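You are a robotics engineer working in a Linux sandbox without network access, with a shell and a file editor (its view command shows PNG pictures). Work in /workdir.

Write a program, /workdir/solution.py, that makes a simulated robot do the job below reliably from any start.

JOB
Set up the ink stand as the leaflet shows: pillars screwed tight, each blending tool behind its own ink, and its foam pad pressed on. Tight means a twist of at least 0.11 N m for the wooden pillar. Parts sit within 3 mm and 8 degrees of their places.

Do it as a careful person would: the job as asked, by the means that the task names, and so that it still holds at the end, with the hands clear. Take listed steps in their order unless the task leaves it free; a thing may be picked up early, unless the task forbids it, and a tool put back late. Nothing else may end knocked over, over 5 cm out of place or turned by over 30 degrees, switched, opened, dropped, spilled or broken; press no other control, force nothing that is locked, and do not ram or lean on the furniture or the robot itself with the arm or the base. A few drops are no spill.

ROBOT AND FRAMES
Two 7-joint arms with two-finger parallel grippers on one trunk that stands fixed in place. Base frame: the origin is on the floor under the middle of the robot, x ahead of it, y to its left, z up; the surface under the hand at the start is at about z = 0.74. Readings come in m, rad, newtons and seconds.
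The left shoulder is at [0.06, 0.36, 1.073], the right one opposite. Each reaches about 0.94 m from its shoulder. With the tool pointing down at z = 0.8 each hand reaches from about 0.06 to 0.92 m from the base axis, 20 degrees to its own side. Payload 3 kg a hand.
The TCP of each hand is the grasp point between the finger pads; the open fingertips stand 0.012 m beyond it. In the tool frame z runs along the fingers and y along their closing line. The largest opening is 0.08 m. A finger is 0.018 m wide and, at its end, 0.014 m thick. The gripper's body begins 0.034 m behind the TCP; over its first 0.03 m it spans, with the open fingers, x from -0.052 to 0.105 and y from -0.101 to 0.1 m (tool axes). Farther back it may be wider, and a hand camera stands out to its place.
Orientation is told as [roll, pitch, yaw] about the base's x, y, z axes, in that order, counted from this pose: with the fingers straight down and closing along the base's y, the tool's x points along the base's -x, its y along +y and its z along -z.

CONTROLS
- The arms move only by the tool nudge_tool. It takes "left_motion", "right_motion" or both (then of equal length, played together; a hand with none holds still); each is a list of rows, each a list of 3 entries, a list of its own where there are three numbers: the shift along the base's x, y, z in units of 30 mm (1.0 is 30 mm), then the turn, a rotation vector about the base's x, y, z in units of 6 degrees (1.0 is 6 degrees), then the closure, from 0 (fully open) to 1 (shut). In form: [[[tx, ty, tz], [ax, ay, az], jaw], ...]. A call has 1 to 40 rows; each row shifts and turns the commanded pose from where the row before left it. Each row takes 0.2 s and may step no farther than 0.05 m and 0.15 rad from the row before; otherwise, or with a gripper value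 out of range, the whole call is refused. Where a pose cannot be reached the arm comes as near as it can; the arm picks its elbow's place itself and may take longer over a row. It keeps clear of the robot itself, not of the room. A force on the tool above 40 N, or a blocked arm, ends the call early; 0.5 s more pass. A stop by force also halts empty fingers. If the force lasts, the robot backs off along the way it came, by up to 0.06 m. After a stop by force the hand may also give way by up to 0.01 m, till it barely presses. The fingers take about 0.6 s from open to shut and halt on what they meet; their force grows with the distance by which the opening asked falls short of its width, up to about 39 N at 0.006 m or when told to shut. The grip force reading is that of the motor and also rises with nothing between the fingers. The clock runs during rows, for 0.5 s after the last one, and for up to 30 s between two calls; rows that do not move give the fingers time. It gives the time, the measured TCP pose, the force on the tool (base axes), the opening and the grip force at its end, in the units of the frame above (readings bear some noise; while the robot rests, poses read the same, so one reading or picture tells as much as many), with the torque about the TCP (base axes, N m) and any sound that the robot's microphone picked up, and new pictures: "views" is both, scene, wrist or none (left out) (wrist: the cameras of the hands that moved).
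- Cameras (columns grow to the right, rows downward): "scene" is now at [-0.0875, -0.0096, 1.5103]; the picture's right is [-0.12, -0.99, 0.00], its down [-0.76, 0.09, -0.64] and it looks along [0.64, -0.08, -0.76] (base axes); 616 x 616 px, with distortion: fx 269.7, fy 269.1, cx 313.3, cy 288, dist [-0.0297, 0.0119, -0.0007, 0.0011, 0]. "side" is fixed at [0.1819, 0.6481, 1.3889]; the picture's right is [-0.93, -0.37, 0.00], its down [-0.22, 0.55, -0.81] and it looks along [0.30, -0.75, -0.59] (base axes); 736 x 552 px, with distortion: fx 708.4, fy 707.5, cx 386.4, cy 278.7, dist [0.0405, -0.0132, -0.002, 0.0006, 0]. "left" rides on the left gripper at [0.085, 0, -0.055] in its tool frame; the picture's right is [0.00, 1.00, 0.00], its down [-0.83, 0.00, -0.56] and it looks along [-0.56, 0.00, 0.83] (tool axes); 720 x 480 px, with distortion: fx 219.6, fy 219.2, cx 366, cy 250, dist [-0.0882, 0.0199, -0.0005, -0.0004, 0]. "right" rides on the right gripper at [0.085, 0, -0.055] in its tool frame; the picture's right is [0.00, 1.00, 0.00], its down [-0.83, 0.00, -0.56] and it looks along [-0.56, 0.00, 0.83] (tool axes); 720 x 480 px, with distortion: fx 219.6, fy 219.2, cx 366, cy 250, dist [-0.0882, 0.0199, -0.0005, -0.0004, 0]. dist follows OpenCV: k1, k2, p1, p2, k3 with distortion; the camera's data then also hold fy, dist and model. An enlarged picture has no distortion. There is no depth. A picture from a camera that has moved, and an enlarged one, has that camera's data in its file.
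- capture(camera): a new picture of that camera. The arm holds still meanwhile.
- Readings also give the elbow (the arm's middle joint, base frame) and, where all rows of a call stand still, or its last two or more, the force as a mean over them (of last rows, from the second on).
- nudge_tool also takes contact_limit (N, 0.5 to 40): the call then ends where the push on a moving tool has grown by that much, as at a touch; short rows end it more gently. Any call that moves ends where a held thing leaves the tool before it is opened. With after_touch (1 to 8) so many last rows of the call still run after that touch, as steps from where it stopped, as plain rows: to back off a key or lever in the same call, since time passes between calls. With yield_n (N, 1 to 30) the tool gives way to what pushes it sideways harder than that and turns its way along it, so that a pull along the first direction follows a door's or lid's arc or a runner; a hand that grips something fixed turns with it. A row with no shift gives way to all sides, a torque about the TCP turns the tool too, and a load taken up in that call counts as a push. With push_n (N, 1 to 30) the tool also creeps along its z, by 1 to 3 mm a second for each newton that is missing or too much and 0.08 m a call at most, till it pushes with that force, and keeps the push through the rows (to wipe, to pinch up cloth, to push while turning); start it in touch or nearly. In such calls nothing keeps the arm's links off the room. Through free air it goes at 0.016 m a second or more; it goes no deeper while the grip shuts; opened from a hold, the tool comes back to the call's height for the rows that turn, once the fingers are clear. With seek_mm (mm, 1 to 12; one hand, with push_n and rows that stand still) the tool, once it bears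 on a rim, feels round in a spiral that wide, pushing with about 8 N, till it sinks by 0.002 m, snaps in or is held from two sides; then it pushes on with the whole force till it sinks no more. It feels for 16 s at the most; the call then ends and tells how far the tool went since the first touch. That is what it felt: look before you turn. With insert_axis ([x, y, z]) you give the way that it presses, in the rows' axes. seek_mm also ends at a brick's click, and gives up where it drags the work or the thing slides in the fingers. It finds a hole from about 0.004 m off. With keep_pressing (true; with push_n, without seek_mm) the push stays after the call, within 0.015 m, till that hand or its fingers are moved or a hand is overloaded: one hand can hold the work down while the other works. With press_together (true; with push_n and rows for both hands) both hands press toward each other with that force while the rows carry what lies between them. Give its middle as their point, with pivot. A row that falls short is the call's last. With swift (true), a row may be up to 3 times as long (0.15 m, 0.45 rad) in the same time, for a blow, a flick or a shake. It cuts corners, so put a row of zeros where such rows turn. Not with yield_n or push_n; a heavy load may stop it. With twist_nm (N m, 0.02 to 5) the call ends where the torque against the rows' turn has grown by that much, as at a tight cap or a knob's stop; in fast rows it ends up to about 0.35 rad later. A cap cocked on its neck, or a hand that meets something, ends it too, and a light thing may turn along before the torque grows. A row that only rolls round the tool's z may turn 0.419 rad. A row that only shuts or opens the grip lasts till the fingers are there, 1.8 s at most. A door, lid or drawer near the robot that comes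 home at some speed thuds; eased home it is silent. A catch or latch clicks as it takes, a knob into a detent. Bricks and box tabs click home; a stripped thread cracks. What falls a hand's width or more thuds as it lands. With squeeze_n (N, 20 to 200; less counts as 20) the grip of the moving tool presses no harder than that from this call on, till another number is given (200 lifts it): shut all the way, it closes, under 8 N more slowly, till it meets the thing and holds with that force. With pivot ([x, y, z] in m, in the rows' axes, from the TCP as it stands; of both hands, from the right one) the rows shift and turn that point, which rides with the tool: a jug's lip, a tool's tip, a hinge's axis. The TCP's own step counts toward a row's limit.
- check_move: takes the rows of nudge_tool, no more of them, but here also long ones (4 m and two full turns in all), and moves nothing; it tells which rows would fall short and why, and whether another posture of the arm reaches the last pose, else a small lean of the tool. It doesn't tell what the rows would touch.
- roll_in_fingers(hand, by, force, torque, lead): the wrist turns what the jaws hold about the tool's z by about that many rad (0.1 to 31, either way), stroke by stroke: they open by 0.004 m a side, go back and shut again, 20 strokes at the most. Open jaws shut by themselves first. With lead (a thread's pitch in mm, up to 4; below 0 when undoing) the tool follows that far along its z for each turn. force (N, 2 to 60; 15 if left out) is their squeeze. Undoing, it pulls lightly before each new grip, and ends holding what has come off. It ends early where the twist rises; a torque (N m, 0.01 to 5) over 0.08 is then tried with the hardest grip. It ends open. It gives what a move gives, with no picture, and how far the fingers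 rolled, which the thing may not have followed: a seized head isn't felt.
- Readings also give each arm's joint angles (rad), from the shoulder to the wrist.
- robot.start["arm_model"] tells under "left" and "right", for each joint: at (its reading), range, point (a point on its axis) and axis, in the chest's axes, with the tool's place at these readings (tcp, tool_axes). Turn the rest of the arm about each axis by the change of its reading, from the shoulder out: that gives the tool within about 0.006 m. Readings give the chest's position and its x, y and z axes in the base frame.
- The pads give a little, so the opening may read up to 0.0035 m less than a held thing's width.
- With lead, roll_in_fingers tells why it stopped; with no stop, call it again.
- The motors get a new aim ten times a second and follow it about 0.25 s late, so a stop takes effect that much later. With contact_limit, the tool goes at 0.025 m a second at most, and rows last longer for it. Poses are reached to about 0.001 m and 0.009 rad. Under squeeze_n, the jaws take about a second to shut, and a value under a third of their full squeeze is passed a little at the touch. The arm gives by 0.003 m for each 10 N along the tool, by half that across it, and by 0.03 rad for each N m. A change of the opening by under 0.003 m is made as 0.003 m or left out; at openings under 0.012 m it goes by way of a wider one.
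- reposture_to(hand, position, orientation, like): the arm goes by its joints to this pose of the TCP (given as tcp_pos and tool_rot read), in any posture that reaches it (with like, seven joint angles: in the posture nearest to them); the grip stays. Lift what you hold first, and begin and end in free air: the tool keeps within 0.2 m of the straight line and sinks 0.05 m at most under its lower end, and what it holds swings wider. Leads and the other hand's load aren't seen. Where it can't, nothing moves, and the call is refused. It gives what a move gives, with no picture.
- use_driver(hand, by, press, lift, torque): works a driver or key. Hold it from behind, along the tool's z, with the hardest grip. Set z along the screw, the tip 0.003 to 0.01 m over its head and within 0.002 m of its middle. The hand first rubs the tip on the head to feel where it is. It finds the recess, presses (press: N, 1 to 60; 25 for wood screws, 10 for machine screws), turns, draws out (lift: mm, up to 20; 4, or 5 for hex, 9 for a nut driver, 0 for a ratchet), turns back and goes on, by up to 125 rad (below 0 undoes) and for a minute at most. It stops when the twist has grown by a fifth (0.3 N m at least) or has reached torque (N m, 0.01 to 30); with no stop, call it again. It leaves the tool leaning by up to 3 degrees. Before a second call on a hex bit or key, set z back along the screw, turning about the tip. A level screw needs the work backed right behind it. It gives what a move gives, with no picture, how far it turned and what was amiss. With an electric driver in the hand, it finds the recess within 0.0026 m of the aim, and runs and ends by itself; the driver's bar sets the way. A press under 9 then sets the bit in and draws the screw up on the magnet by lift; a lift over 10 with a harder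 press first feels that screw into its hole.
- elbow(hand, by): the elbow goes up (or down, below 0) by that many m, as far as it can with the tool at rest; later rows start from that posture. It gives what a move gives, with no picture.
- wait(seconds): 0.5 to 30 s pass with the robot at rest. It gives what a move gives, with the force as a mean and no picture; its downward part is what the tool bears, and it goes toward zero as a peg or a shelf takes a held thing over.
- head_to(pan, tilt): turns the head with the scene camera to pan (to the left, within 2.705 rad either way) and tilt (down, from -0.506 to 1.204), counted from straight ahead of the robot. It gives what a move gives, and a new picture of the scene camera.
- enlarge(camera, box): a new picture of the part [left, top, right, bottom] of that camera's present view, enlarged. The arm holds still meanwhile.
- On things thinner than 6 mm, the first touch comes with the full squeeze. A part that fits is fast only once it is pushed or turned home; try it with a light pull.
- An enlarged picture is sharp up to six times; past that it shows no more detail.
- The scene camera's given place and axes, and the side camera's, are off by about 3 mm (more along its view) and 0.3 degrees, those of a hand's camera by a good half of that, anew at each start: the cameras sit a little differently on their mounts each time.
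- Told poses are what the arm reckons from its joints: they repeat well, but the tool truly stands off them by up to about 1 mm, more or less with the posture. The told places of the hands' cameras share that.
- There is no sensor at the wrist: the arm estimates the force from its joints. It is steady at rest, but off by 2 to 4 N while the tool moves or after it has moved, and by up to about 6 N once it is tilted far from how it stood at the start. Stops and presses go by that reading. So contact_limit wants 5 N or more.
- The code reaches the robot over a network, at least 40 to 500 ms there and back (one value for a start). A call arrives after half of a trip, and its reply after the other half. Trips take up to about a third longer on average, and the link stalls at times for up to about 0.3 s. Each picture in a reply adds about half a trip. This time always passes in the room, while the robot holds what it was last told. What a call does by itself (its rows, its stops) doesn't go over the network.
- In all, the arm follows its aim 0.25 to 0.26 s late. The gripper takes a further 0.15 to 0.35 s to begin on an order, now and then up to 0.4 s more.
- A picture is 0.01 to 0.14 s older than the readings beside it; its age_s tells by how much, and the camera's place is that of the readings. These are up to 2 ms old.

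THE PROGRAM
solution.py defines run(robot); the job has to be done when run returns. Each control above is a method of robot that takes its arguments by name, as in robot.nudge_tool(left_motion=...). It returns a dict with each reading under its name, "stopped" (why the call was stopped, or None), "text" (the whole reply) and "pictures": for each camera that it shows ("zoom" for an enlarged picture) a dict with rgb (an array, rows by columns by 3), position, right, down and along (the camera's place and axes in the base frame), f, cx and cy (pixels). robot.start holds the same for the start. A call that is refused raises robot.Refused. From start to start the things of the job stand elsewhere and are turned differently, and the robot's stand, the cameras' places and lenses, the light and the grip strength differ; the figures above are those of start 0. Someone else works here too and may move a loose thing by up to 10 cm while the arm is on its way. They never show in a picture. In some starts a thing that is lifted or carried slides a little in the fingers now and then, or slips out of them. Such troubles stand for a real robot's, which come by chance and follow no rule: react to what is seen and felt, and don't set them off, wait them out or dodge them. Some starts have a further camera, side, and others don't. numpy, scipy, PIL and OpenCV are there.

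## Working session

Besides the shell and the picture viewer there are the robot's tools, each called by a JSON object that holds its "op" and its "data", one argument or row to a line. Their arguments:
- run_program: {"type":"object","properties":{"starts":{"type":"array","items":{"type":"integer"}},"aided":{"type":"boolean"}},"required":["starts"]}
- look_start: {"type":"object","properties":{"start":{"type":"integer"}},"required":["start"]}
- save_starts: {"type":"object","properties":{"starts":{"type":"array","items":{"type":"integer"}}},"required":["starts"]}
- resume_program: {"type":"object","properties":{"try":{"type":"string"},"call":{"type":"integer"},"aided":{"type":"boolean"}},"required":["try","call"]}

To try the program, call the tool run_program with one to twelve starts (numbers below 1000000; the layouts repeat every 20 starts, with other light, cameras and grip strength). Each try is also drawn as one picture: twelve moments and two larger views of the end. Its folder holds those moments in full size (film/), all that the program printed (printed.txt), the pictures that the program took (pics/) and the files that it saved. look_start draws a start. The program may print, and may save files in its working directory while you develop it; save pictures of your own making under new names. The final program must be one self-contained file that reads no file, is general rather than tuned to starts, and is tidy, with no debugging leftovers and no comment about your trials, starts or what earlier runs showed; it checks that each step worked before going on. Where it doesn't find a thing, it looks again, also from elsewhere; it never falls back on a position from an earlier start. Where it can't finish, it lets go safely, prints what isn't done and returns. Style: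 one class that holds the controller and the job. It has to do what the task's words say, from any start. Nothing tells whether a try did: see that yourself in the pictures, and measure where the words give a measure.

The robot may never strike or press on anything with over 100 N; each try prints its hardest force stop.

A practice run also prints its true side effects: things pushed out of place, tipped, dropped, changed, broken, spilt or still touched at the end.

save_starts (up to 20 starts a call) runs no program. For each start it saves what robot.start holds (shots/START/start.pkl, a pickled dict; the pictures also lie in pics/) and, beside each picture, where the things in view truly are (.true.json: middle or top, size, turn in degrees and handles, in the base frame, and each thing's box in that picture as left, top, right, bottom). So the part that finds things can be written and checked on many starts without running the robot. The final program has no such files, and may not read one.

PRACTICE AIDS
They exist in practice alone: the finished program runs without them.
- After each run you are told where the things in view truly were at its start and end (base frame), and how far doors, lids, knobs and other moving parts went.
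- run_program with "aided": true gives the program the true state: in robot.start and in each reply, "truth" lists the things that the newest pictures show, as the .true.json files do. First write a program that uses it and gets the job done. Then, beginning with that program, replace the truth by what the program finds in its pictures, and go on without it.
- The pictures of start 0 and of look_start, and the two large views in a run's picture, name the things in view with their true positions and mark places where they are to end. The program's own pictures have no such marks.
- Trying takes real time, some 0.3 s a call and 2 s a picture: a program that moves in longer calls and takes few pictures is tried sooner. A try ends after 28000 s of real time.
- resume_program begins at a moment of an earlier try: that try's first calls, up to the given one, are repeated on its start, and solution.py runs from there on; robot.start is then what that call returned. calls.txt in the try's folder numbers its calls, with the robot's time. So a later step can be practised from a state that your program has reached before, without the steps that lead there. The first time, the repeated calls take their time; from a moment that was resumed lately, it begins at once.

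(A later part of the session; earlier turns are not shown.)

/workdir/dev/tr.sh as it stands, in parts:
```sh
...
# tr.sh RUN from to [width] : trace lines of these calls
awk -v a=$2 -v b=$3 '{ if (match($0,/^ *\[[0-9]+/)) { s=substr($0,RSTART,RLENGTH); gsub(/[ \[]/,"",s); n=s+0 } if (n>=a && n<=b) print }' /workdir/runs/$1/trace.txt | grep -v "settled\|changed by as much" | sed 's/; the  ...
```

{"op": "run_program", "data": {
  "starts": [21,23,26,29,31,35],
  "aided": true
}}

```text
start 21: the program ran to its end; ended at 1173 s after 536 calls; force stops 1, the hardest at 40 N; side effects: none; picture: runs/023_start21/film.png
truly, at the start (base frame, m): five hole rail middle [0.655, -0.03, 0.764], turned -90.0 degrees; brown ink cube middle [0.422, -0.095, 0.76], turned 153.0 degrees; brown blending tool middle [0.59, 0.225, 0.793], turned -90.0 degrees; brown foam pad middle [0.505, 0.24, 0.755], turned -90.0 degrees; blue ink cube middle [0.552, -0.304, 0.76], turned 82.0 degrees; blue blending tool middle [0.65, 0.2, 0.793], turned -90.0 degrees; blue foam pad middle [0.435, 0.27, 0.755], turned -90.0 degrees; green ink cube middle [0.574, -0.36, 0.76], turned 72.0 degrees; green blending tool middle [0.65, 0.25, 0.793], turned -90.0 degrees; green foam pad middle [0.505, 0.3, 0.755], turned -90.0 degrees; red ink cube middle [0.384, -0.329, 0.756], turned -60.0 degrees; red blending tool middle [0.59, 0.275, 0.793], turned -90.0 degrees; red foam pad middle [0.435, 0.21, 0.755], turned -90.0 degrees; yellow ink cube middle [0.628, -0.278, 0.76], turned 105.0 degrees; yellow blending tool middle [0.65, 0.3, 0.793], turned -90.0 degrees; yellow foam pad middle [0.505, 0.18, 0.755], turned -90.0 degrees
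truly, at the end (base frame, m): five hole rail middle [0.626, -0.037, 0.77], turned -90.0 degrees; brown ink cube middle [0.422, -0.095, 0.76], turned 153.0 degrees; brown blending tool middle [0.59, 0.225, 0.793], turned -90.0 degrees; brown foam pad middle [0.505, 0.24, 0.755], turned -90.0 degrees; blue ink cube middle [0.552, -0.307, 0.76], turned 83.0 degrees; blue blending tool middle [0.65, 0.2, 0.793], turned -90.0 degrees; blue foam pad middle [0.435, 0.27, 0.755], turned -90.0 degrees; green ink cube middle [0.574, -0.36, 0.76], turned 72.0 degrees; green blending tool middle [0.65, 0.25, 0.793], turned -90.0 degrees; green foam pad middle [0.505, 0.3, 0.755], turned -90.0 degrees; red ink cube middle [0.383, -0.329, 0.756], turned -61.0 degrees; red blending tool middle [0.59, 0.275, 0.793], turned -90.0 degrees; red foam pad middle [0.435, 0.21, 0.755], turned -90.0 degrees; yellow ink cube middle [0.628, -0.278, 0.76], turned 105.0 degrees; yellow blending tool middle [0.65, 0.3, 0.793], turned -90.0 degrees; yellow foam pad middle [0.505, 0.18, 0.755], turned -90.0 degrees
Not done: 1 of 1 rails are not in place.
Not done: 5 of 5 cubes are not in place.
Not done: 5 of 5 tools are not in place.
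Not done: 5 of 5 pads are not in place.
[535 1173s cpu622] END ['rail', 'cube', 'tool', 'pad']
[536 1173s cpu622] END true errors {'rail': [198.6], 'cube': [169.0, 326.6, 340.0, 378.1, 209.6], 'tool': [173.3, 211.1, 297.2, 352.1, 429.7], 'pad': [217.2, 302.5, 350.7, 326.5, 320.7]}

start 23: the program ran to its end; ended at 1009 s after 435 calls; force stops 0; side effects: none; picture: runs/023_start23/film.png
truly, at the start (base frame, m): five hole rail middle [0.655, 0.02, 0.764], turned -90.0 degrees; brown ink cube middle [0.409, 0.081, 0.76], turned 151.0 degrees; brown blending tool middle [0.59, 0.275, 0.793], turned -90.0 degrees; brown foam pad middle [0.505, 0.29, 0.755], turned -90.0 degrees; blue ink cube middle [0.381, 0.006, 0.755], turned -84.0 degrees; blue blending tool middle [0.65, 0.25, 0.793], turned -90.0 degrees; blue foam pad middle [0.435, 0.32, 0.755], turned -90.0 degrees; green ink cube middle [0.384, -0.145, 0.757], turned 52.0 degrees; green blending tool middle [0.65, 0.3, 0.793], turned -90.0 degrees; green foam pad middle [0.514, 0.359, 0.755], turned 73.0 degrees; red ink cube middle [0.676, -0.341, 0.76], turned 54.0 degrees; red blending tool middle [0.59, 0.325, 0.793], turned -90.0 degrees; red foam pad middle [0.426, 0.272, 0.755], turned -15.0 degrees; yellow ink cube middle [0.558, -0.319, 0.76], turned -147.0 degrees; yellow blending tool middle [0.65, 0.35, 0.793], turned -90.0 degrees; yellow foam pad middle [0.505, 0.23, 0.755], turned -90.0 degrees
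truly, at the end (base frame, m): five hole rail middle [0.609, 0.023, 0.759], turned -90.0 degrees; brown ink cube middle [0.409, 0.081, 0.76], turned 151.0 degrees; brown blending tool middle [0.59, 0.275, 0.793], turned -90.0 degrees; brown foam pad middle [0.505, 0.29, 0.755], turned -90.0 degrees; blue ink cube middle [0.38, 0.006, 0.755], turned -85.0 degrees; blue blending tool middle [0.65, 0.25, 0.793], turned -90.0 degrees; blue foam pad middle [0.435, 0.32, 0.755], turned -90.0 degrees; green ink cube middle [0.384, -0.145, 0.756], turned 52.0 degrees; green blending tool middle [0.65, 0.3, 0.793], turned -90.0 degrees; green foam pad middle [0.514, 0.359, 0.755], turned 73.0 degrees; red ink cube middle [0.676, -0.341, 0.76], turned 54.0 degrees; red blending tool middle [0.59, 0.325, 0.793], turned -90.0 degrees; red foam pad middle [0.426, 0.272, 0.755], turned -15.0 degrees; yellow ink cube middle [0.558, -0.319, 0.76], turned -147.0 degrees; yellow blending tool middle [0.65, 0.35, 0.793], turned -90.0 degrees; yellow foam pad middle [0.505, 0.23, 0.755], turned -90.0 degrees
Not done: 1 of 1 rails are not in place.
Not done: 5 of 5 cubes are not in place.
Not done: 5 of 5 tools are not in place.
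Not done: 5 of 5 pads are not in place.
[434 1008s cpu257] END ['rail', 'cube', 'tool', 'pad']
[435 1008s cpu257] END true errors {'rail': [195.7], 'cube': [88.9, 228.0, 298.3, 366.2, 259.5], 'tool': [173.3, 211.1, 297.2, 352.1, 429.7], 'pad': [217.2, 302.5, 358.0, 340.3, 320.7]}

start 26: the program ran to its end; ended at 1265 s after 516 calls; force stops 0; side effects: none; picture: runs/023_start26/film.png
truly, at the start (base frame, m): five hole rail middle [0.605, -0.08, 0.764], turned -90.0 degrees; brown ink cube middle [0.377, -0.057, 0.76], turned 64.0 degrees; brown blending tool middle [0.54, 0.175, 0.793], turned -90.0 degrees; brown foam pad middle [0.456, 0.2, 0.755], turned 22.0 degrees; blue ink cube middle [0.346, -0.435, 0.76], turned 41.0 degrees; blue blending tool middle [0.6, 0.15, 0.793], turned -90.0 degrees; blue foam pad middle [0.385, 0.22, 0.755], turned -90.0 degrees; green ink cube middle [0.365, -0.31, 0.76], turned -61.0 degrees; green blending tool middle [0.6, 0.2, 0.793], turned -90.0 degrees; green foam pad middle [0.455, 0.25, 0.755], turned -90.0 degrees; red ink cube middle [0.573, -0.326, 0.76], turned -118.0 degrees; red blending tool middle [0.54, 0.225, 0.793], turned -90.0 degrees; red foam pad middle [0.385, 0.16, 0.755], turned -90.0 degrees; yellow ink cube middle [0.406, -0.436, 0.76], turned -68.0 degrees; yellow blending tool middle [0.6, 0.25, 0.793], turned -90.0 degrees; yellow foam pad middle [0.468, 0.135, 0.755], turned -78.0 degrees
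truly, at the end (base frame, m): five hole rail middle [0.559, -0.072, 0.758], turned -90.0 degrees; brown ink cube middle [0.377, -0.057, 0.76], turned 64.0 degrees; brown blending tool middle [0.54, 0.175, 0.793], turned -90.0 degrees; brown foam pad middle [0.456, 0.2, 0.755], turned 22.0 degrees; blue ink cube middle [0.346, -0.435, 0.76], turned 41.0 degrees; blue blending tool middle [0.6, 0.15, 0.793], turned -90.0 degrees; blue foam pad middle [0.385, 0.22, 0.755], turned -90.0 degrees; green ink cube middle [0.365, -0.31, 0.76], turned -61.0 degrees; green blending tool middle [0.6, 0.2, 0.793], turned -90.0 degrees; green foam pad middle [0.455, 0.25, 0.755], turned -90.0 degrees; red ink cube middle [0.573, -0.326, 0.76], turned -118.0 degrees; red blending tool middle [0.54, 0.225, 0.793], turned -90.0 degrees; red foam pad middle [0.385, 0.16, 0.755], turned -90.0 degrees; yellow ink cube middle [0.406, -0.436, 0.76], turned -68.0 degrees; yellow blending tool middle [0.6, 0.25, 0.793], turned -90.0 degrees; yellow foam pad middle [0.468, 0.135, 0.755], turned -78.0 degrees
Not done: 1 of 1 rails are not in place.
Not done: 5 of 5 cubes are not in place.
Not done: 5 of 5 tools are not in place.
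Not done: 5 of 5 pads are not in place.
[515 1264s cpu372] END ['rail', 'cube', 'tool', 'pad']
[516 1264s cpu372] END true errors {'rail': [196.9], 'cube': [93.3, 410.8, 243.1, 240.5, 270.8], 'tool': [173.3, 211.1, 297.2, 352.1, 429.7], 'pad': [225.4, 302.5, 350.7, 326.5, 323.6]}

start 29: the program ran to its end; ended at 991 s after 443 calls; force stops 0; side effects: none; picture: runs/023_start29/film.png
truly, at the start (base frame, m): five hole rail middle [0.655, 0.02, 0.764], turned -90.0 degrees; brown ink cube middle [0.382, -0.106, 0.755], turned 176.0 degrees; brown blending tool middle [0.59, 0.275, 0.793], turned -90.0 degrees; brown foam pad middle [0.488, 0.292, 0.755], turned -171.0 degrees; blue ink cube middle [0.43, 0.073, 0.76], turned -84.0 degrees; blue blending tool middle [0.65, 0.25, 0.793], turned -90.0 degrees; blue foam pad middle [0.435, 0.32, 0.755], turned -90.0 degrees; green ink cube middle [0.639, -0.336, 0.76], turned 19.0 degrees; green blending tool middle [0.65, 0.3, 0.793], turned -90.0 degrees; green foam pad middle [0.505, 0.35, 0.755], turned -90.0 degrees; red ink cube middle [0.536, -0.242, 0.76], turned -134.0 degrees; red blending tool middle [0.59, 0.325, 0.793], turned -90.0 degrees; red foam pad middle [0.435, 0.26, 0.755], turned -90.0 degrees; yellow ink cube middle [0.439, -0.309, 0.76], turned -10.0 degrees; yellow blending tool middle [0.65, 0.35, 0.793], turned -90.0 degrees; yellow foam pad middle [0.487, 0.242, 0.755], turned 102.0 degrees
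truly, at the end (base frame, m): five hole rail middle [0.61, 0.021, 0.758], turned -90.0 degrees; brown ink cube middle [0.381, -0.106, 0.755], turned 177.0 degrees; brown blending tool middle [0.59, 0.275, 0.793], turned -90.0 degrees; brown foam pad middle [0.488, 0.292, 0.755], turned -171.0 degrees; blue ink cube middle [0.43, 0.073, 0.76], turned -84.0 degrees; blue blending tool middle [0.65, 0.25, 0.793], turned -90.0 degrees; blue foam pad middle [0.435, 0.32, 0.755], turned -90.0 degrees; green ink cube middle [0.639, -0.336, 0.76], turned 19.0 degrees; green blending tool middle [0.65, 0.3, 0.793], turned -90.0 degrees; green foam pad middle [0.505, 0.35, 0.755], turned -90.0 degrees; red ink cube middle [0.536, -0.242, 0.76], turned -134.0 degrees; red blending tool middle [0.59, 0.325, 0.793], turned -90.0 degrees; red foam pad middle [0.435, 0.26, 0.755], turned -90.0 degrees; yellow ink cube middle [0.439, -0.309, 0.76], turned -10.0 degrees; yellow blending tool middle [0.65, 0.35, 0.793], turned -90.0 degrees; yellow foam pad middle [0.487, 0.242, 0.755], turned 102.0 degrees
Not done: 1 of 1 rails are not in place.
Not done: 5 of 5 cubes are not in place.
Not done: 5 of 5 tools are not in place.
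Not done: 5 of 5 pads are not in place.
[442 990s cpu222] END ['rail', 'cube', 'tool', 'pad']
[443 990s cpu222] END true errors {'rail': [197.1], 'cube': [342.1, 64.6, 384.9, 222.5, 247.2], 'tool': [173.3, 211.1, 297.2, 352.1, 429.7], 'pad': [223.4, 302.5, 350.7, 326.5, 335.1]}

start 31: the program ran to its end; ended at 1965 s after 865 calls; force stops 0; side effects: none; picture: runs/023_start31/film.png
truly, at the start (base frame, m): five hole rail middle [0.655, -0.03, 0.764], turned -90.0 degrees; brown ink cube middle [0.431, 0.071, 0.76], turned -19.0 degrees; brown blending tool middle [0.59, 0.225, 0.793], turned -90.0 degrees; brown foam pad middle [0.505, 0.24, 0.755], turned -90.0 degrees; blue ink cube middle [0.428, 0.006, 0.76], turned 112.0 degrees; blue blending tool middle [0.65, 0.2, 0.793], turned -90.0 degrees; blue foam pad middle [0.423, 0.284, 0.755], turned 65.0 degrees; green ink cube middle [0.406, -0.146, 0.76], turned -71.0 degrees; green blending tool middle [0.65, 0.25, 0.793], turned -90.0 degrees; green foam pad middle [0.488, 0.293, 0.755], turned 17.0 degrees; red ink cube middle [0.584, -0.389, 0.76], turned 28.0 degrees; red blending tool middle [0.59, 0.275, 0.793], turned -90.0 degrees; red foam pad middle [0.438, 0.195, 0.755], turned -102.0 degrees; yellow ink cube middle [0.559, -0.255, 0.76], turned -179.0 degrees; yellow blending tool middle [0.65, 0.3, 0.793], turned -90.0 degrees; yellow foam pad middle [0.505, 0.18, 0.755], turned -90.0 degrees
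truly, at the end (base frame, m): five hole rail middle [0.555, -0.029, 0.838], turned -90.0 degrees; brown ink cube middle [0.492, 0.058, 0.771], turned 0.0 degrees; brown blending tool middle [0.59, 0.225, 0.793], turned -90.0 degrees; brown foam pad middle [0.505, 0.24, 0.755], turned -90.0 degrees; blue ink cube middle [0.705, 0.098, 0.763], turned -32.0 degrees; blue blending tool middle [0.65, 0.2, 0.793], turned -90.0 degrees; blue foam pad middle [0.423, 0.284, 0.755], turned 65.0 degrees; green ink cube middle [0.493, -0.03, 0.771], turned 0.0 degrees; green blending tool middle [0.65, 0.25, 0.793], turned -90.0 degrees; green foam pad middle [0.488, 0.293, 0.755], turned 17.0 degrees; red ink cube middle [0.493, -0.074, 0.771], turned -89.0 degrees; red blending tool middle [0.59, 0.275, 0.793], turned -90.0 degrees; red foam pad middle [0.438, 0.195, 0.755], turned -102.0 degrees; yellow ink cube middle [0.493, -0.118, 0.771], turned 90.0 degrees; yellow blending tool middle [0.65, 0.3, 0.793], turned -90.0 degrees; yellow foam pad middle [0.505, 0.18, 0.755], turned -90.0 degrees
Not done: 1 of 5 cubes are not in place.
Not done: 5 of 5 tools are not in place.
Not done: 5 of 5 pads are not in place.
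[864 1965s cpu1002] END ['cube', 'tool', 'pad']
[865 1965s cpu1002] END true errors {'rail': [1.0], 'cube': [1.0, 328.2, 0.0, 0.0, 0.0], 'tool': [173.3, 211.1, 297.2, 352.1, 429.7], 'pad': [217.2, 319.2, 346.9, 312.4, 320.7]}

start 35: the program ran to its end; ended at 1784 s after 775 calls; force stops 2, the hardest at 54 N; side effects: none; picture: runs/023_start35/film.png
truly, at the start (base frame, m): five hole rail middle [0.555, 0.02, 0.764], turned -90.0 degrees; brown ink cube middle [0.462, -0.348, 0.76], turned 34.0 degrees; brown blending tool middle [0.49, 0.275, 0.793], turned -90.0 degrees; brown foam pad middle [0.405, 0.29, 0.755], turned -90.0 degrees; blue ink cube middle [0.3, -0.328, 0.76], turned -169.0 degrees; blue blending tool middle [0.55, 0.25, 0.793], turned -90.0 degrees; blue foam pad middle [0.344, 0.313, 0.755], turned -9.0 degrees; green ink cube middle [0.498, -0.182, 0.76], turned -22.0 degrees; green blending tool middle [0.55, 0.3, 0.793], turned -90.0 degrees; green foam pad middle [0.405, 0.35, 0.755], turned -90.0 degrees; red ink cube middle [0.315, -0.102, 0.76], turned -131.0 degrees; red blending tool middle [0.49, 0.325, 0.793], turned -90.0 degrees; red foam pad middle [0.335, 0.26, 0.755], turned -90.0 degrees; yellow ink cube middle [0.41, -0.33, 0.76], turned 94.0 degrees; yellow blending tool middle [0.55, 0.35, 0.793], turned -90.0 degrees; yellow foam pad middle [0.424, 0.211, 0.755], turned 127.0 degrees
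truly, at the end (base frame, m): five hole rail middle [0.455, 0.02, 0.838], turned -90.0 degrees; brown ink cube middle [0.394, 0.107, 0.771], turned -90.0 degrees; brown blending tool middle [0.49, 0.275, 0.793], turned -90.0 degrees; brown foam pad middle [0.405, 0.29, 0.755], turned -90.0 degrees; blue ink cube middle [0.399, -0.023, 0.775], turned -90.0 degrees; blue blending tool middle [0.55, 0.25, 0.793], turned -90.0 degrees; blue foam pad middle [0.344, 0.313, 0.755], turned -9.0 degrees; green ink cube middle [0.393, 0.02, 0.771], turned -90.0 degrees; green blending tool middle [0.55, 0.3, 0.793], turned -90.0 degrees; green foam pad middle [0.405, 0.35, 0.755], turned -90.0 degrees; red ink cube middle [0.325, -0.025, 0.766], turned -92.0 degrees; red blending tool middle [0.49, 0.325, 0.793], turned -90.0 degrees; red foam pad middle [0.335, 0.26, 0.755], turned -90.0 degrees; yellow ink cube middle [0.394, -0.068, 0.771], turned -90.0 degrees; yellow blending tool middle [0.55, 0.35, 0.793], turned -90.0 degrees; yellow foam pad middle [0.424, 0.211, 0.755], turned 127.0 degrees
Not done: 2 of 5 cubes are not in place.
Not done: 5 of 5 tools are not in place.
Not done: 5 of 5 pads are not in place.
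[774 1783s cpu735] END ['cube', 'tool', 'pad']
[775 1783s cpu735] END true errors {'rail': [100.0], 'cube': [1.4, 187.3, 0.0, 168.2, 1.0], 'tool': [173.3, 211.1, 297.2, 352.1, 429.7], 'pad': [217.2, 293.0, 350.7, 326.5, 300.6]}
```

```bash
cd /workdir; for s in 21 23 26 29; do echo == $s; awk '/INJECT rail/{f=1} f' runs/023_start$s/trace.txt | grep -v "^     \(cube\|tool\|pad\)\|survey\|ADVANCE\|settled" | sed 's/; the commanded.*//; s/ cpu[0-9]*//; s/, / /g' | cut -c1-170 | head -11; done; for s in 21 23 26 29 31 35; do echo "$s pillars:" $(awk '/ADVANCE rail/{exit} /Setback|DRAG|NOT IN/' runs/023_start$s/trace.txt | cut -c1-70 | tr '\n' ';'); done
```

```text
== 21
[294 679s] Note INJECT rail 0.35 [96.2 3.7 121.6]
  [295] SOUND thud
Setback: injected
     rail 0.71 None [616.8 -22.9 761.9] tilt 4.3 yaw 1.6 | five err [-1.2 -0.9 0.9] t19
[327 717s] plan rail 0 None
Setback: no rail can be found and gripped
     rail 0.8 None [617.0 -22.5 761.5] tilt 4.2 yaw 1.6 | five err [-1.0 -0.5 0.5] t19
[357 786s] plan rail 0 None
[357 786s] Note DRAG rail [91.9 7.2 -6.4] 4.2 by [5.7 -13.9 0.0]
  [364] nudge_tool stopped: stopped in row 2 (right hand): the force on the tool passed its limit at 40 N (the readings are from after the stop) [0.6172 -0.0231 0.7798] [
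  [365] pushed [0.6242 -0.0361 0.7803] [0.7 1.7 5.6] [-0.67 1.45 7.02]
== 23
[249 637s] Note INJECT rail 0.84 [46.2 2.9 120.8]
Setback: injected
     rail 0.89 None [609.2 22.5 757.2] tilt 3.9 yaw 0.2 | five err [0.2 -0.5 -1.8] t167
[280 676s] plan rail 0 None
Setback: no rail can be found and gripped
     rail 0.94 None [609.2 22.5 758.2] tilt 6.6 yaw 0.2 | five err [0.2 -0.5 -0.8] t167
[310 735s] plan rail 0 None
Setback: no rail can be found and gripped
     rail 0.94 None [609.3 22.4 757.9] tilt 9.0 yaw 0.2 | five err [0.3 -0.6 -1.1] t167
[340 790s] plan rail 0 None
Setback: no rail can be found and gripped
== 26
[319 823s] Note INJECT rail 0.81 [49.4 1.7 122.5]
Setback: injected
     rail 0.9 None [557.3 -79.4 757.9] tilt 3.1 yaw -0.3 | five err [0.3 -0.4 -1.1] t166
[352 871s] plan rail 0 None
[352 871s] Note DRAG rail [82.2 0.6 -10.1] 3.1 by [5.7 13.9 0.0]
  [362] nudge_tool stopped: stopped in row 2 (right hand): the force on the tool changed by as much as was asked
  [363] pushed [0.5637 -0.0645 0.7759] [0.0 -1.1 7.3] [-0.23 -0.76 6.5]
Setback: a rail had to be dragged clear
     rail 0.87 None [558.5 -72.5 756.8] tilt 3.1 yaw 0.0 | five err [-0.5 -0.5 -1.2] t167
[395 957s] plan rail 0 None
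Setback: no rail can be found and gripped
== 29
[249 625s] Note INJECT rail 0.45 [86.7 3.8 121.5]
  [250] SOUND thud
Setback: injected
     rail 0.85 None [607.2 24.0 758.4] tilt 4.5 yaw -0.1 | five err [0.2 0.0 -0.6] t13
[280 662s] plan rail 0 None
[280 662s] Note DRAG rail [82.3 4.1 -9.7] 4.5 by [5.7 -13.9 0.0]
  [285] nudge_tool stopped: stopped in row 2 (left hand): the force on the tool changed by as much as was asked
  [286] pushed [0.6139 0.0096 0.776] [1.5 0.2 5.6] [1.0 1.13 6.68]
Setback: a rail had to be dragged clear
     rail 0.9 None [610.1 20.7 757.2] tilt 4.3 yaw 0.0 | five err [0.1 -0.3 -0.8] t13
[318 735s] plan rail 0 None
21 pillars: Setback: injected;Setback: injected;
23 pillars: Setback: injected;Setback: injected;
26 pillars: Setback: stopped in row 4 (right hand): the held thing left the tool; ;Setback: injected;Setback: injected;
29 pillars: Setback: injected;Setback: injected;
31 pillars: Setback: stopped in row 2 (right hand): the held thing left the tool; ;Setback: stopped in row 4 (right hand): the held thing left the tool; ;Setback: injected;
35 pillars: Setback: injected;Setback: injected;
```

```bash
cd /workdir && for s in 31 35; do echo == $s; awk '/INJECT cube/{f=1} f' runs/023_start$s/trace.txt | grep -v "^     \(tool\|pad\)\|survey\|ADVANCE\|settled\|seat shift\|changed by as much\|release\|\] held\|\] IN PLACE\|Setback: inj\|dragged clear\|pushed" | grep -v " t0$" | sed 's/; the commanded.*//; s/ cpu[0-9]*//; s/, / /g; s/ [0-9]*s\]/]/; s/\([0-9][0-9]\)\.[0-9]\([] ]\)/\1\2/g; s/final //; s/open 0.0//; s/cost [0-9.]* //' | cut -c1-130 | head -42; done
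```

```text
== 31
[444] Note INJECT cube 0.43 [-70 41 43]
     cube 0.66 228 [424 12 760] tilt 178 yaw -103 | blue err [-0.4 0.3 0.6] t180
[477] plan cube 1 left False 44 pick [421 13 767] rpy [0.7 -23 -13] place [460 225 772] rpy [0.0 51 -120]
[483] inspect cube 0.84 225 [423 12 760] tilt 179 yaw -103 | blue err [-1.2 0.7 -0.0] t180
[483] plan cube 1 left False 44 pick [420 13 767] rpy [0.3 -26 -13] place [460 225 772] rpy [0.0 51 -120]
[498] plan cube 0 left True 44 pick [418 101 776] rpy [0.0 -11 -18] place [488 58 787] rpy [-0.0 -11 -0.3]
[502] plan cube 0 left True 44 pick [418 102 775] rpy [0.0 -11 -18] place [488 58 787] rpy [-0.0 -11 -0.3]
[520] plan cube 2 left True 44 pick [404 -140 775] rpy [0.0 -17 -72] place [487 -30 787] rpy [-0.0 -17 -0.3]
[524] plan cube 2 left True 44 pick [403 -140 775] rpy [0.0 -17 -71] place [487 -30 787] rpy [-0.0 -17 -0.3]
[538] plan cube 4 right True 44 pick [558 -261 776] rpy [0.0 -17 89] place [486 -118 787] rpy [-0.0 -17 -0.3]
[547] plan cube 4 right True 44 pick [558 -260 776] rpy [0.0 -17 90] place [486 -118 787] rpy [-0.0 -17 -0.3]
[563] plan cube 3 right True 44 pick [578 -392 776] rpy [-0.0 -17 27] place [487 -74 796] rpy [-0.0 -17 -0.3]
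[567] plan cube 3 right True 44 pick [579 -391 775] rpy [0.0 -17 28] place [487 -74 796] rpy [-0.0 -17 -0.3]
[574] Note INJECT cube 0.66 [21 -144 137]
     cube 0.78 230 [461 226 766] tilt 89 yaw 142 | blue err [-1.5 -0.1 0.3] t90
[607] plan cube 3 right True 44 pick [527 -246 776] rpy [0.0 -17 80] place [487 -74 796] rpy [-0.0 -17 -0.3]
[614] plan cube 3 right True 44 pick [527 -246 776] rpy [0.0 -17 79] place [487 -74 796] rpy [-0.0 -17 -0.3]
[632] plan cube 1 left False 44 pick [459 223 773] rpy [-1.0 25 -120] place [665 73 773] rpy [0.0 25 60]
[643] inspect cube 0.85 231 [462 227 766] tilt 89 yaw 54 | blue err [-0.6 0.1 0.1] t90
[643] plan cube 1 left False 44 pick [460 224 773] rpy [0.0 25 -119] place [665 73 773] rpy [0.0 25 60]
[655] plan cube 1 left False 44 pick [665 74 772] rpy [0.3 25 60] place [665 127 780] rpy [0.0 25 -60]
[657] inspect cube 0.89 221 [663 71 765] tilt 90 yaw 154 | blue err [-1.5 0.2 -0.2] t90
[657] plan cube 1 left False 44 pick [665 74 773] rpy [0.2 25 60] place [665 127 780] rpy [0.0 25 -60]
[669] plan cube 1 left False 44 pick [661 127 779] rpy [0.1 25 -119] place [626 68 780] rpy [0.0 25 -30]
[671] inspect cube 0.88 222 [663 129 766] tilt 90 yaw -129 | blue err [-0.3 -0.4 0.3] t90
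[671] plan cube 1 None
Setback: there is no way to grip the cube
     cube 0.75 221 [663 129 765] tilt 88 yaw 42 | blue err [-0.9 -0.1 -0.4] t90
[699] plan cube 1 None
[699] Note DRAG cube [139 159 -2.1] 88 by [31 -31 0.0]
Setback: no cube can be found and gripped
Setback: no cube can be found and gripped
[800] plan cube 1 None
Setback: no cube can be found and gripped
Setback: no cube can be found and gripped
Setback: no cube can be found and gripped
Not done: 1 of 5 cubes are not in place.
Not done: 5 of 5 tools are not in place.
Not done: 5 of 5 pads are not in place.
[864] END ['cube' 'tool' 'pad']
[865] END true errors {'rail': [1.0] 'cube': [1.0 328 0.0 0.0 0.0] 'tool': [173 211 297 352 429] 'pad': [217 319 346 312 320]}
== 35
[337] Note INJECT cube 0.45 [4.7 -242 114]
[370] plan cube 0 right True 44 pick [465 -352 775] rpy [0.0 -17 123] place [387 108 786] rpy [0.0 -17 0.0]
[377] plan cube 0 right True 44 pick [464 -351 775] rpy [0.0 -17 124] place [387 108 786] rpy [0.0 -17 0.0]
[396] plan cube 2 right True 44 pick [496 -186 776] rpy [0.0 -11 68] place [388 20 787] rpy [0.0 -11 0.0]
[400] plan cube 2 right True 44 pick [496 -185 775] rpy [-0.0 -11 68] place [388 20 787] rpy [0.0 -11 0.0]
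[418] plan cube 4 right True 44 pick [430 -232 775] rpy [-0.0 -11 104] place [388 -67 787] rpy [0.0 -11 0.0]
[422] plan cube 4 right True 44 pick [430 -232 775] rpy [0.0 -11 104] place [388 -67 787] rpy [0.0 -11 0.0]
[439] plan cube 1 left True 44 pick [298 -323 775] rpy [0.0 -11 -78] place [388 64 796] rpy [0.0 -11 0.0]
[452] plan cube 1 left True 44 pick [299 -324 776] rpy [0.0 -11 -78] place [388 64 796] rpy [0.0 -11 0.0]
[459] Note INJECT cube 0.8 [-14 -34 124]
  [460] SOUND thud
     cube 0.75 None [392 -23 769] tilt 173 yaw 178 | blue err [-0.5 -3.4 -5.1] t165
[492] plan cube 1 None
[492] plan cube 3 right True 44 pick [318 -104 776] rpy [0.0 -11 138] place [388 -23 796] rpy [0.0 -11 0.0]
[496] plan cube 3 right True 44 pick [317 -104 775] rpy [0.0 -11 138] place [388 -23 796] rpy [0.0 -11 0.0]
  [507] nudge_tool stopped: stopped in row 2 (right hand): the force on the tool passed its limit at 54 N (the readings are from a
Setback: the cube cannot be set down as it is held
     cube 0.76 None [392 -24 769] tilt 174 yaw 179 | blue err [0.1 -3.3 -5.2] t165
[547] plan cube 1 None
[547] plan cube 3 left True 44 pick [309 -97 775] rpy [0.0 -11 -32] place [388 -23 796] rpy [0.0 -11 0.0]
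[553] plan cube 3 left True 44 pick [310 -97 776] rpy [0.0 -11 -32] place [388 -23 796] rpy [0.0 -11 0.0]
  [565] nudge_tool stopped: stopped in row 2 (left hand): the force on the tool passed its limit at 40 N (the readings are from af
[568] inspect cube 0.36 0 [393 -23 771] tilt 0.1 yaw 90 | blue err [0.6 0.6 -2.9] t167
Setback: the cube is not where it was
     cube 0.9 -2 [391 -37 791] tilt 13 yaw 1.6 | red err [0.5 0.4 -0.4] t13
     cube 0.74 None [393 -6.8 770] tilt 177 yaw -179 | blue err [0.9 17 -4.0] t167
[598] plan cube 3 left True 44 pick [386 -41 807] rpy [13 -11 -1.0] place [388 -23 796] rpy [0.0 -11 0.0]
[607] inspect cube 0.88 -1 [392 -37 792] tilt 13 yaw 1.2 | red err [1.1 0.5 0.1] t13
[607] plan cube 3 left True 44 pick [387 -41 807] rpy [13 -10 -1.3] place [388 -23 796] rpy [0.0 -11 0.0]
[625] inspect cube 0.44 -1 [393 -23 771] tilt 0.1 yaw -0.0 | blue err [1.6 1.1 0.1] t180
Setback: the cube is not where it was
[655] plan cube 3 None
[655] plan cube 1 None
[655] Note DRAG cube [-33 -43 23] 1.8 by [-45 0.0 0.0]
     cube 0.71 None [395 -23 769] tilt 175 yaw 179 | blue err [-2.1 1.3 -5.7] t164
[691] plan cube 3 left True 44 pick [342 -21 775] rpy [0.0 -11 -4.1] place [388 -23 796] rpy [0.0 -11 0.0]
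[697] plan cube 3 left True 44 pick [342 -22 776] rpy [0.0 -11 -4.4] place [388 -23 796] rpy [0.0 -11 0.0]
[715] inspect cube 0.03 0 [393 -24 771] tilt 0.1 yaw -0.0 | blue err [-5.4 -1.8 -3.9] t164
Setback: the cube is not where it was
     cube 0.79 -1 [324 -25 766] tilt 89 yaw -140 | red err [-0.1 -0.6 0.2] t90
     cube 0.77 220 [398 -23 775] tilt 165 yaw 179 | blue err [-0.4 -0.9 0.1] t164
[745] plan cube 1 None
```

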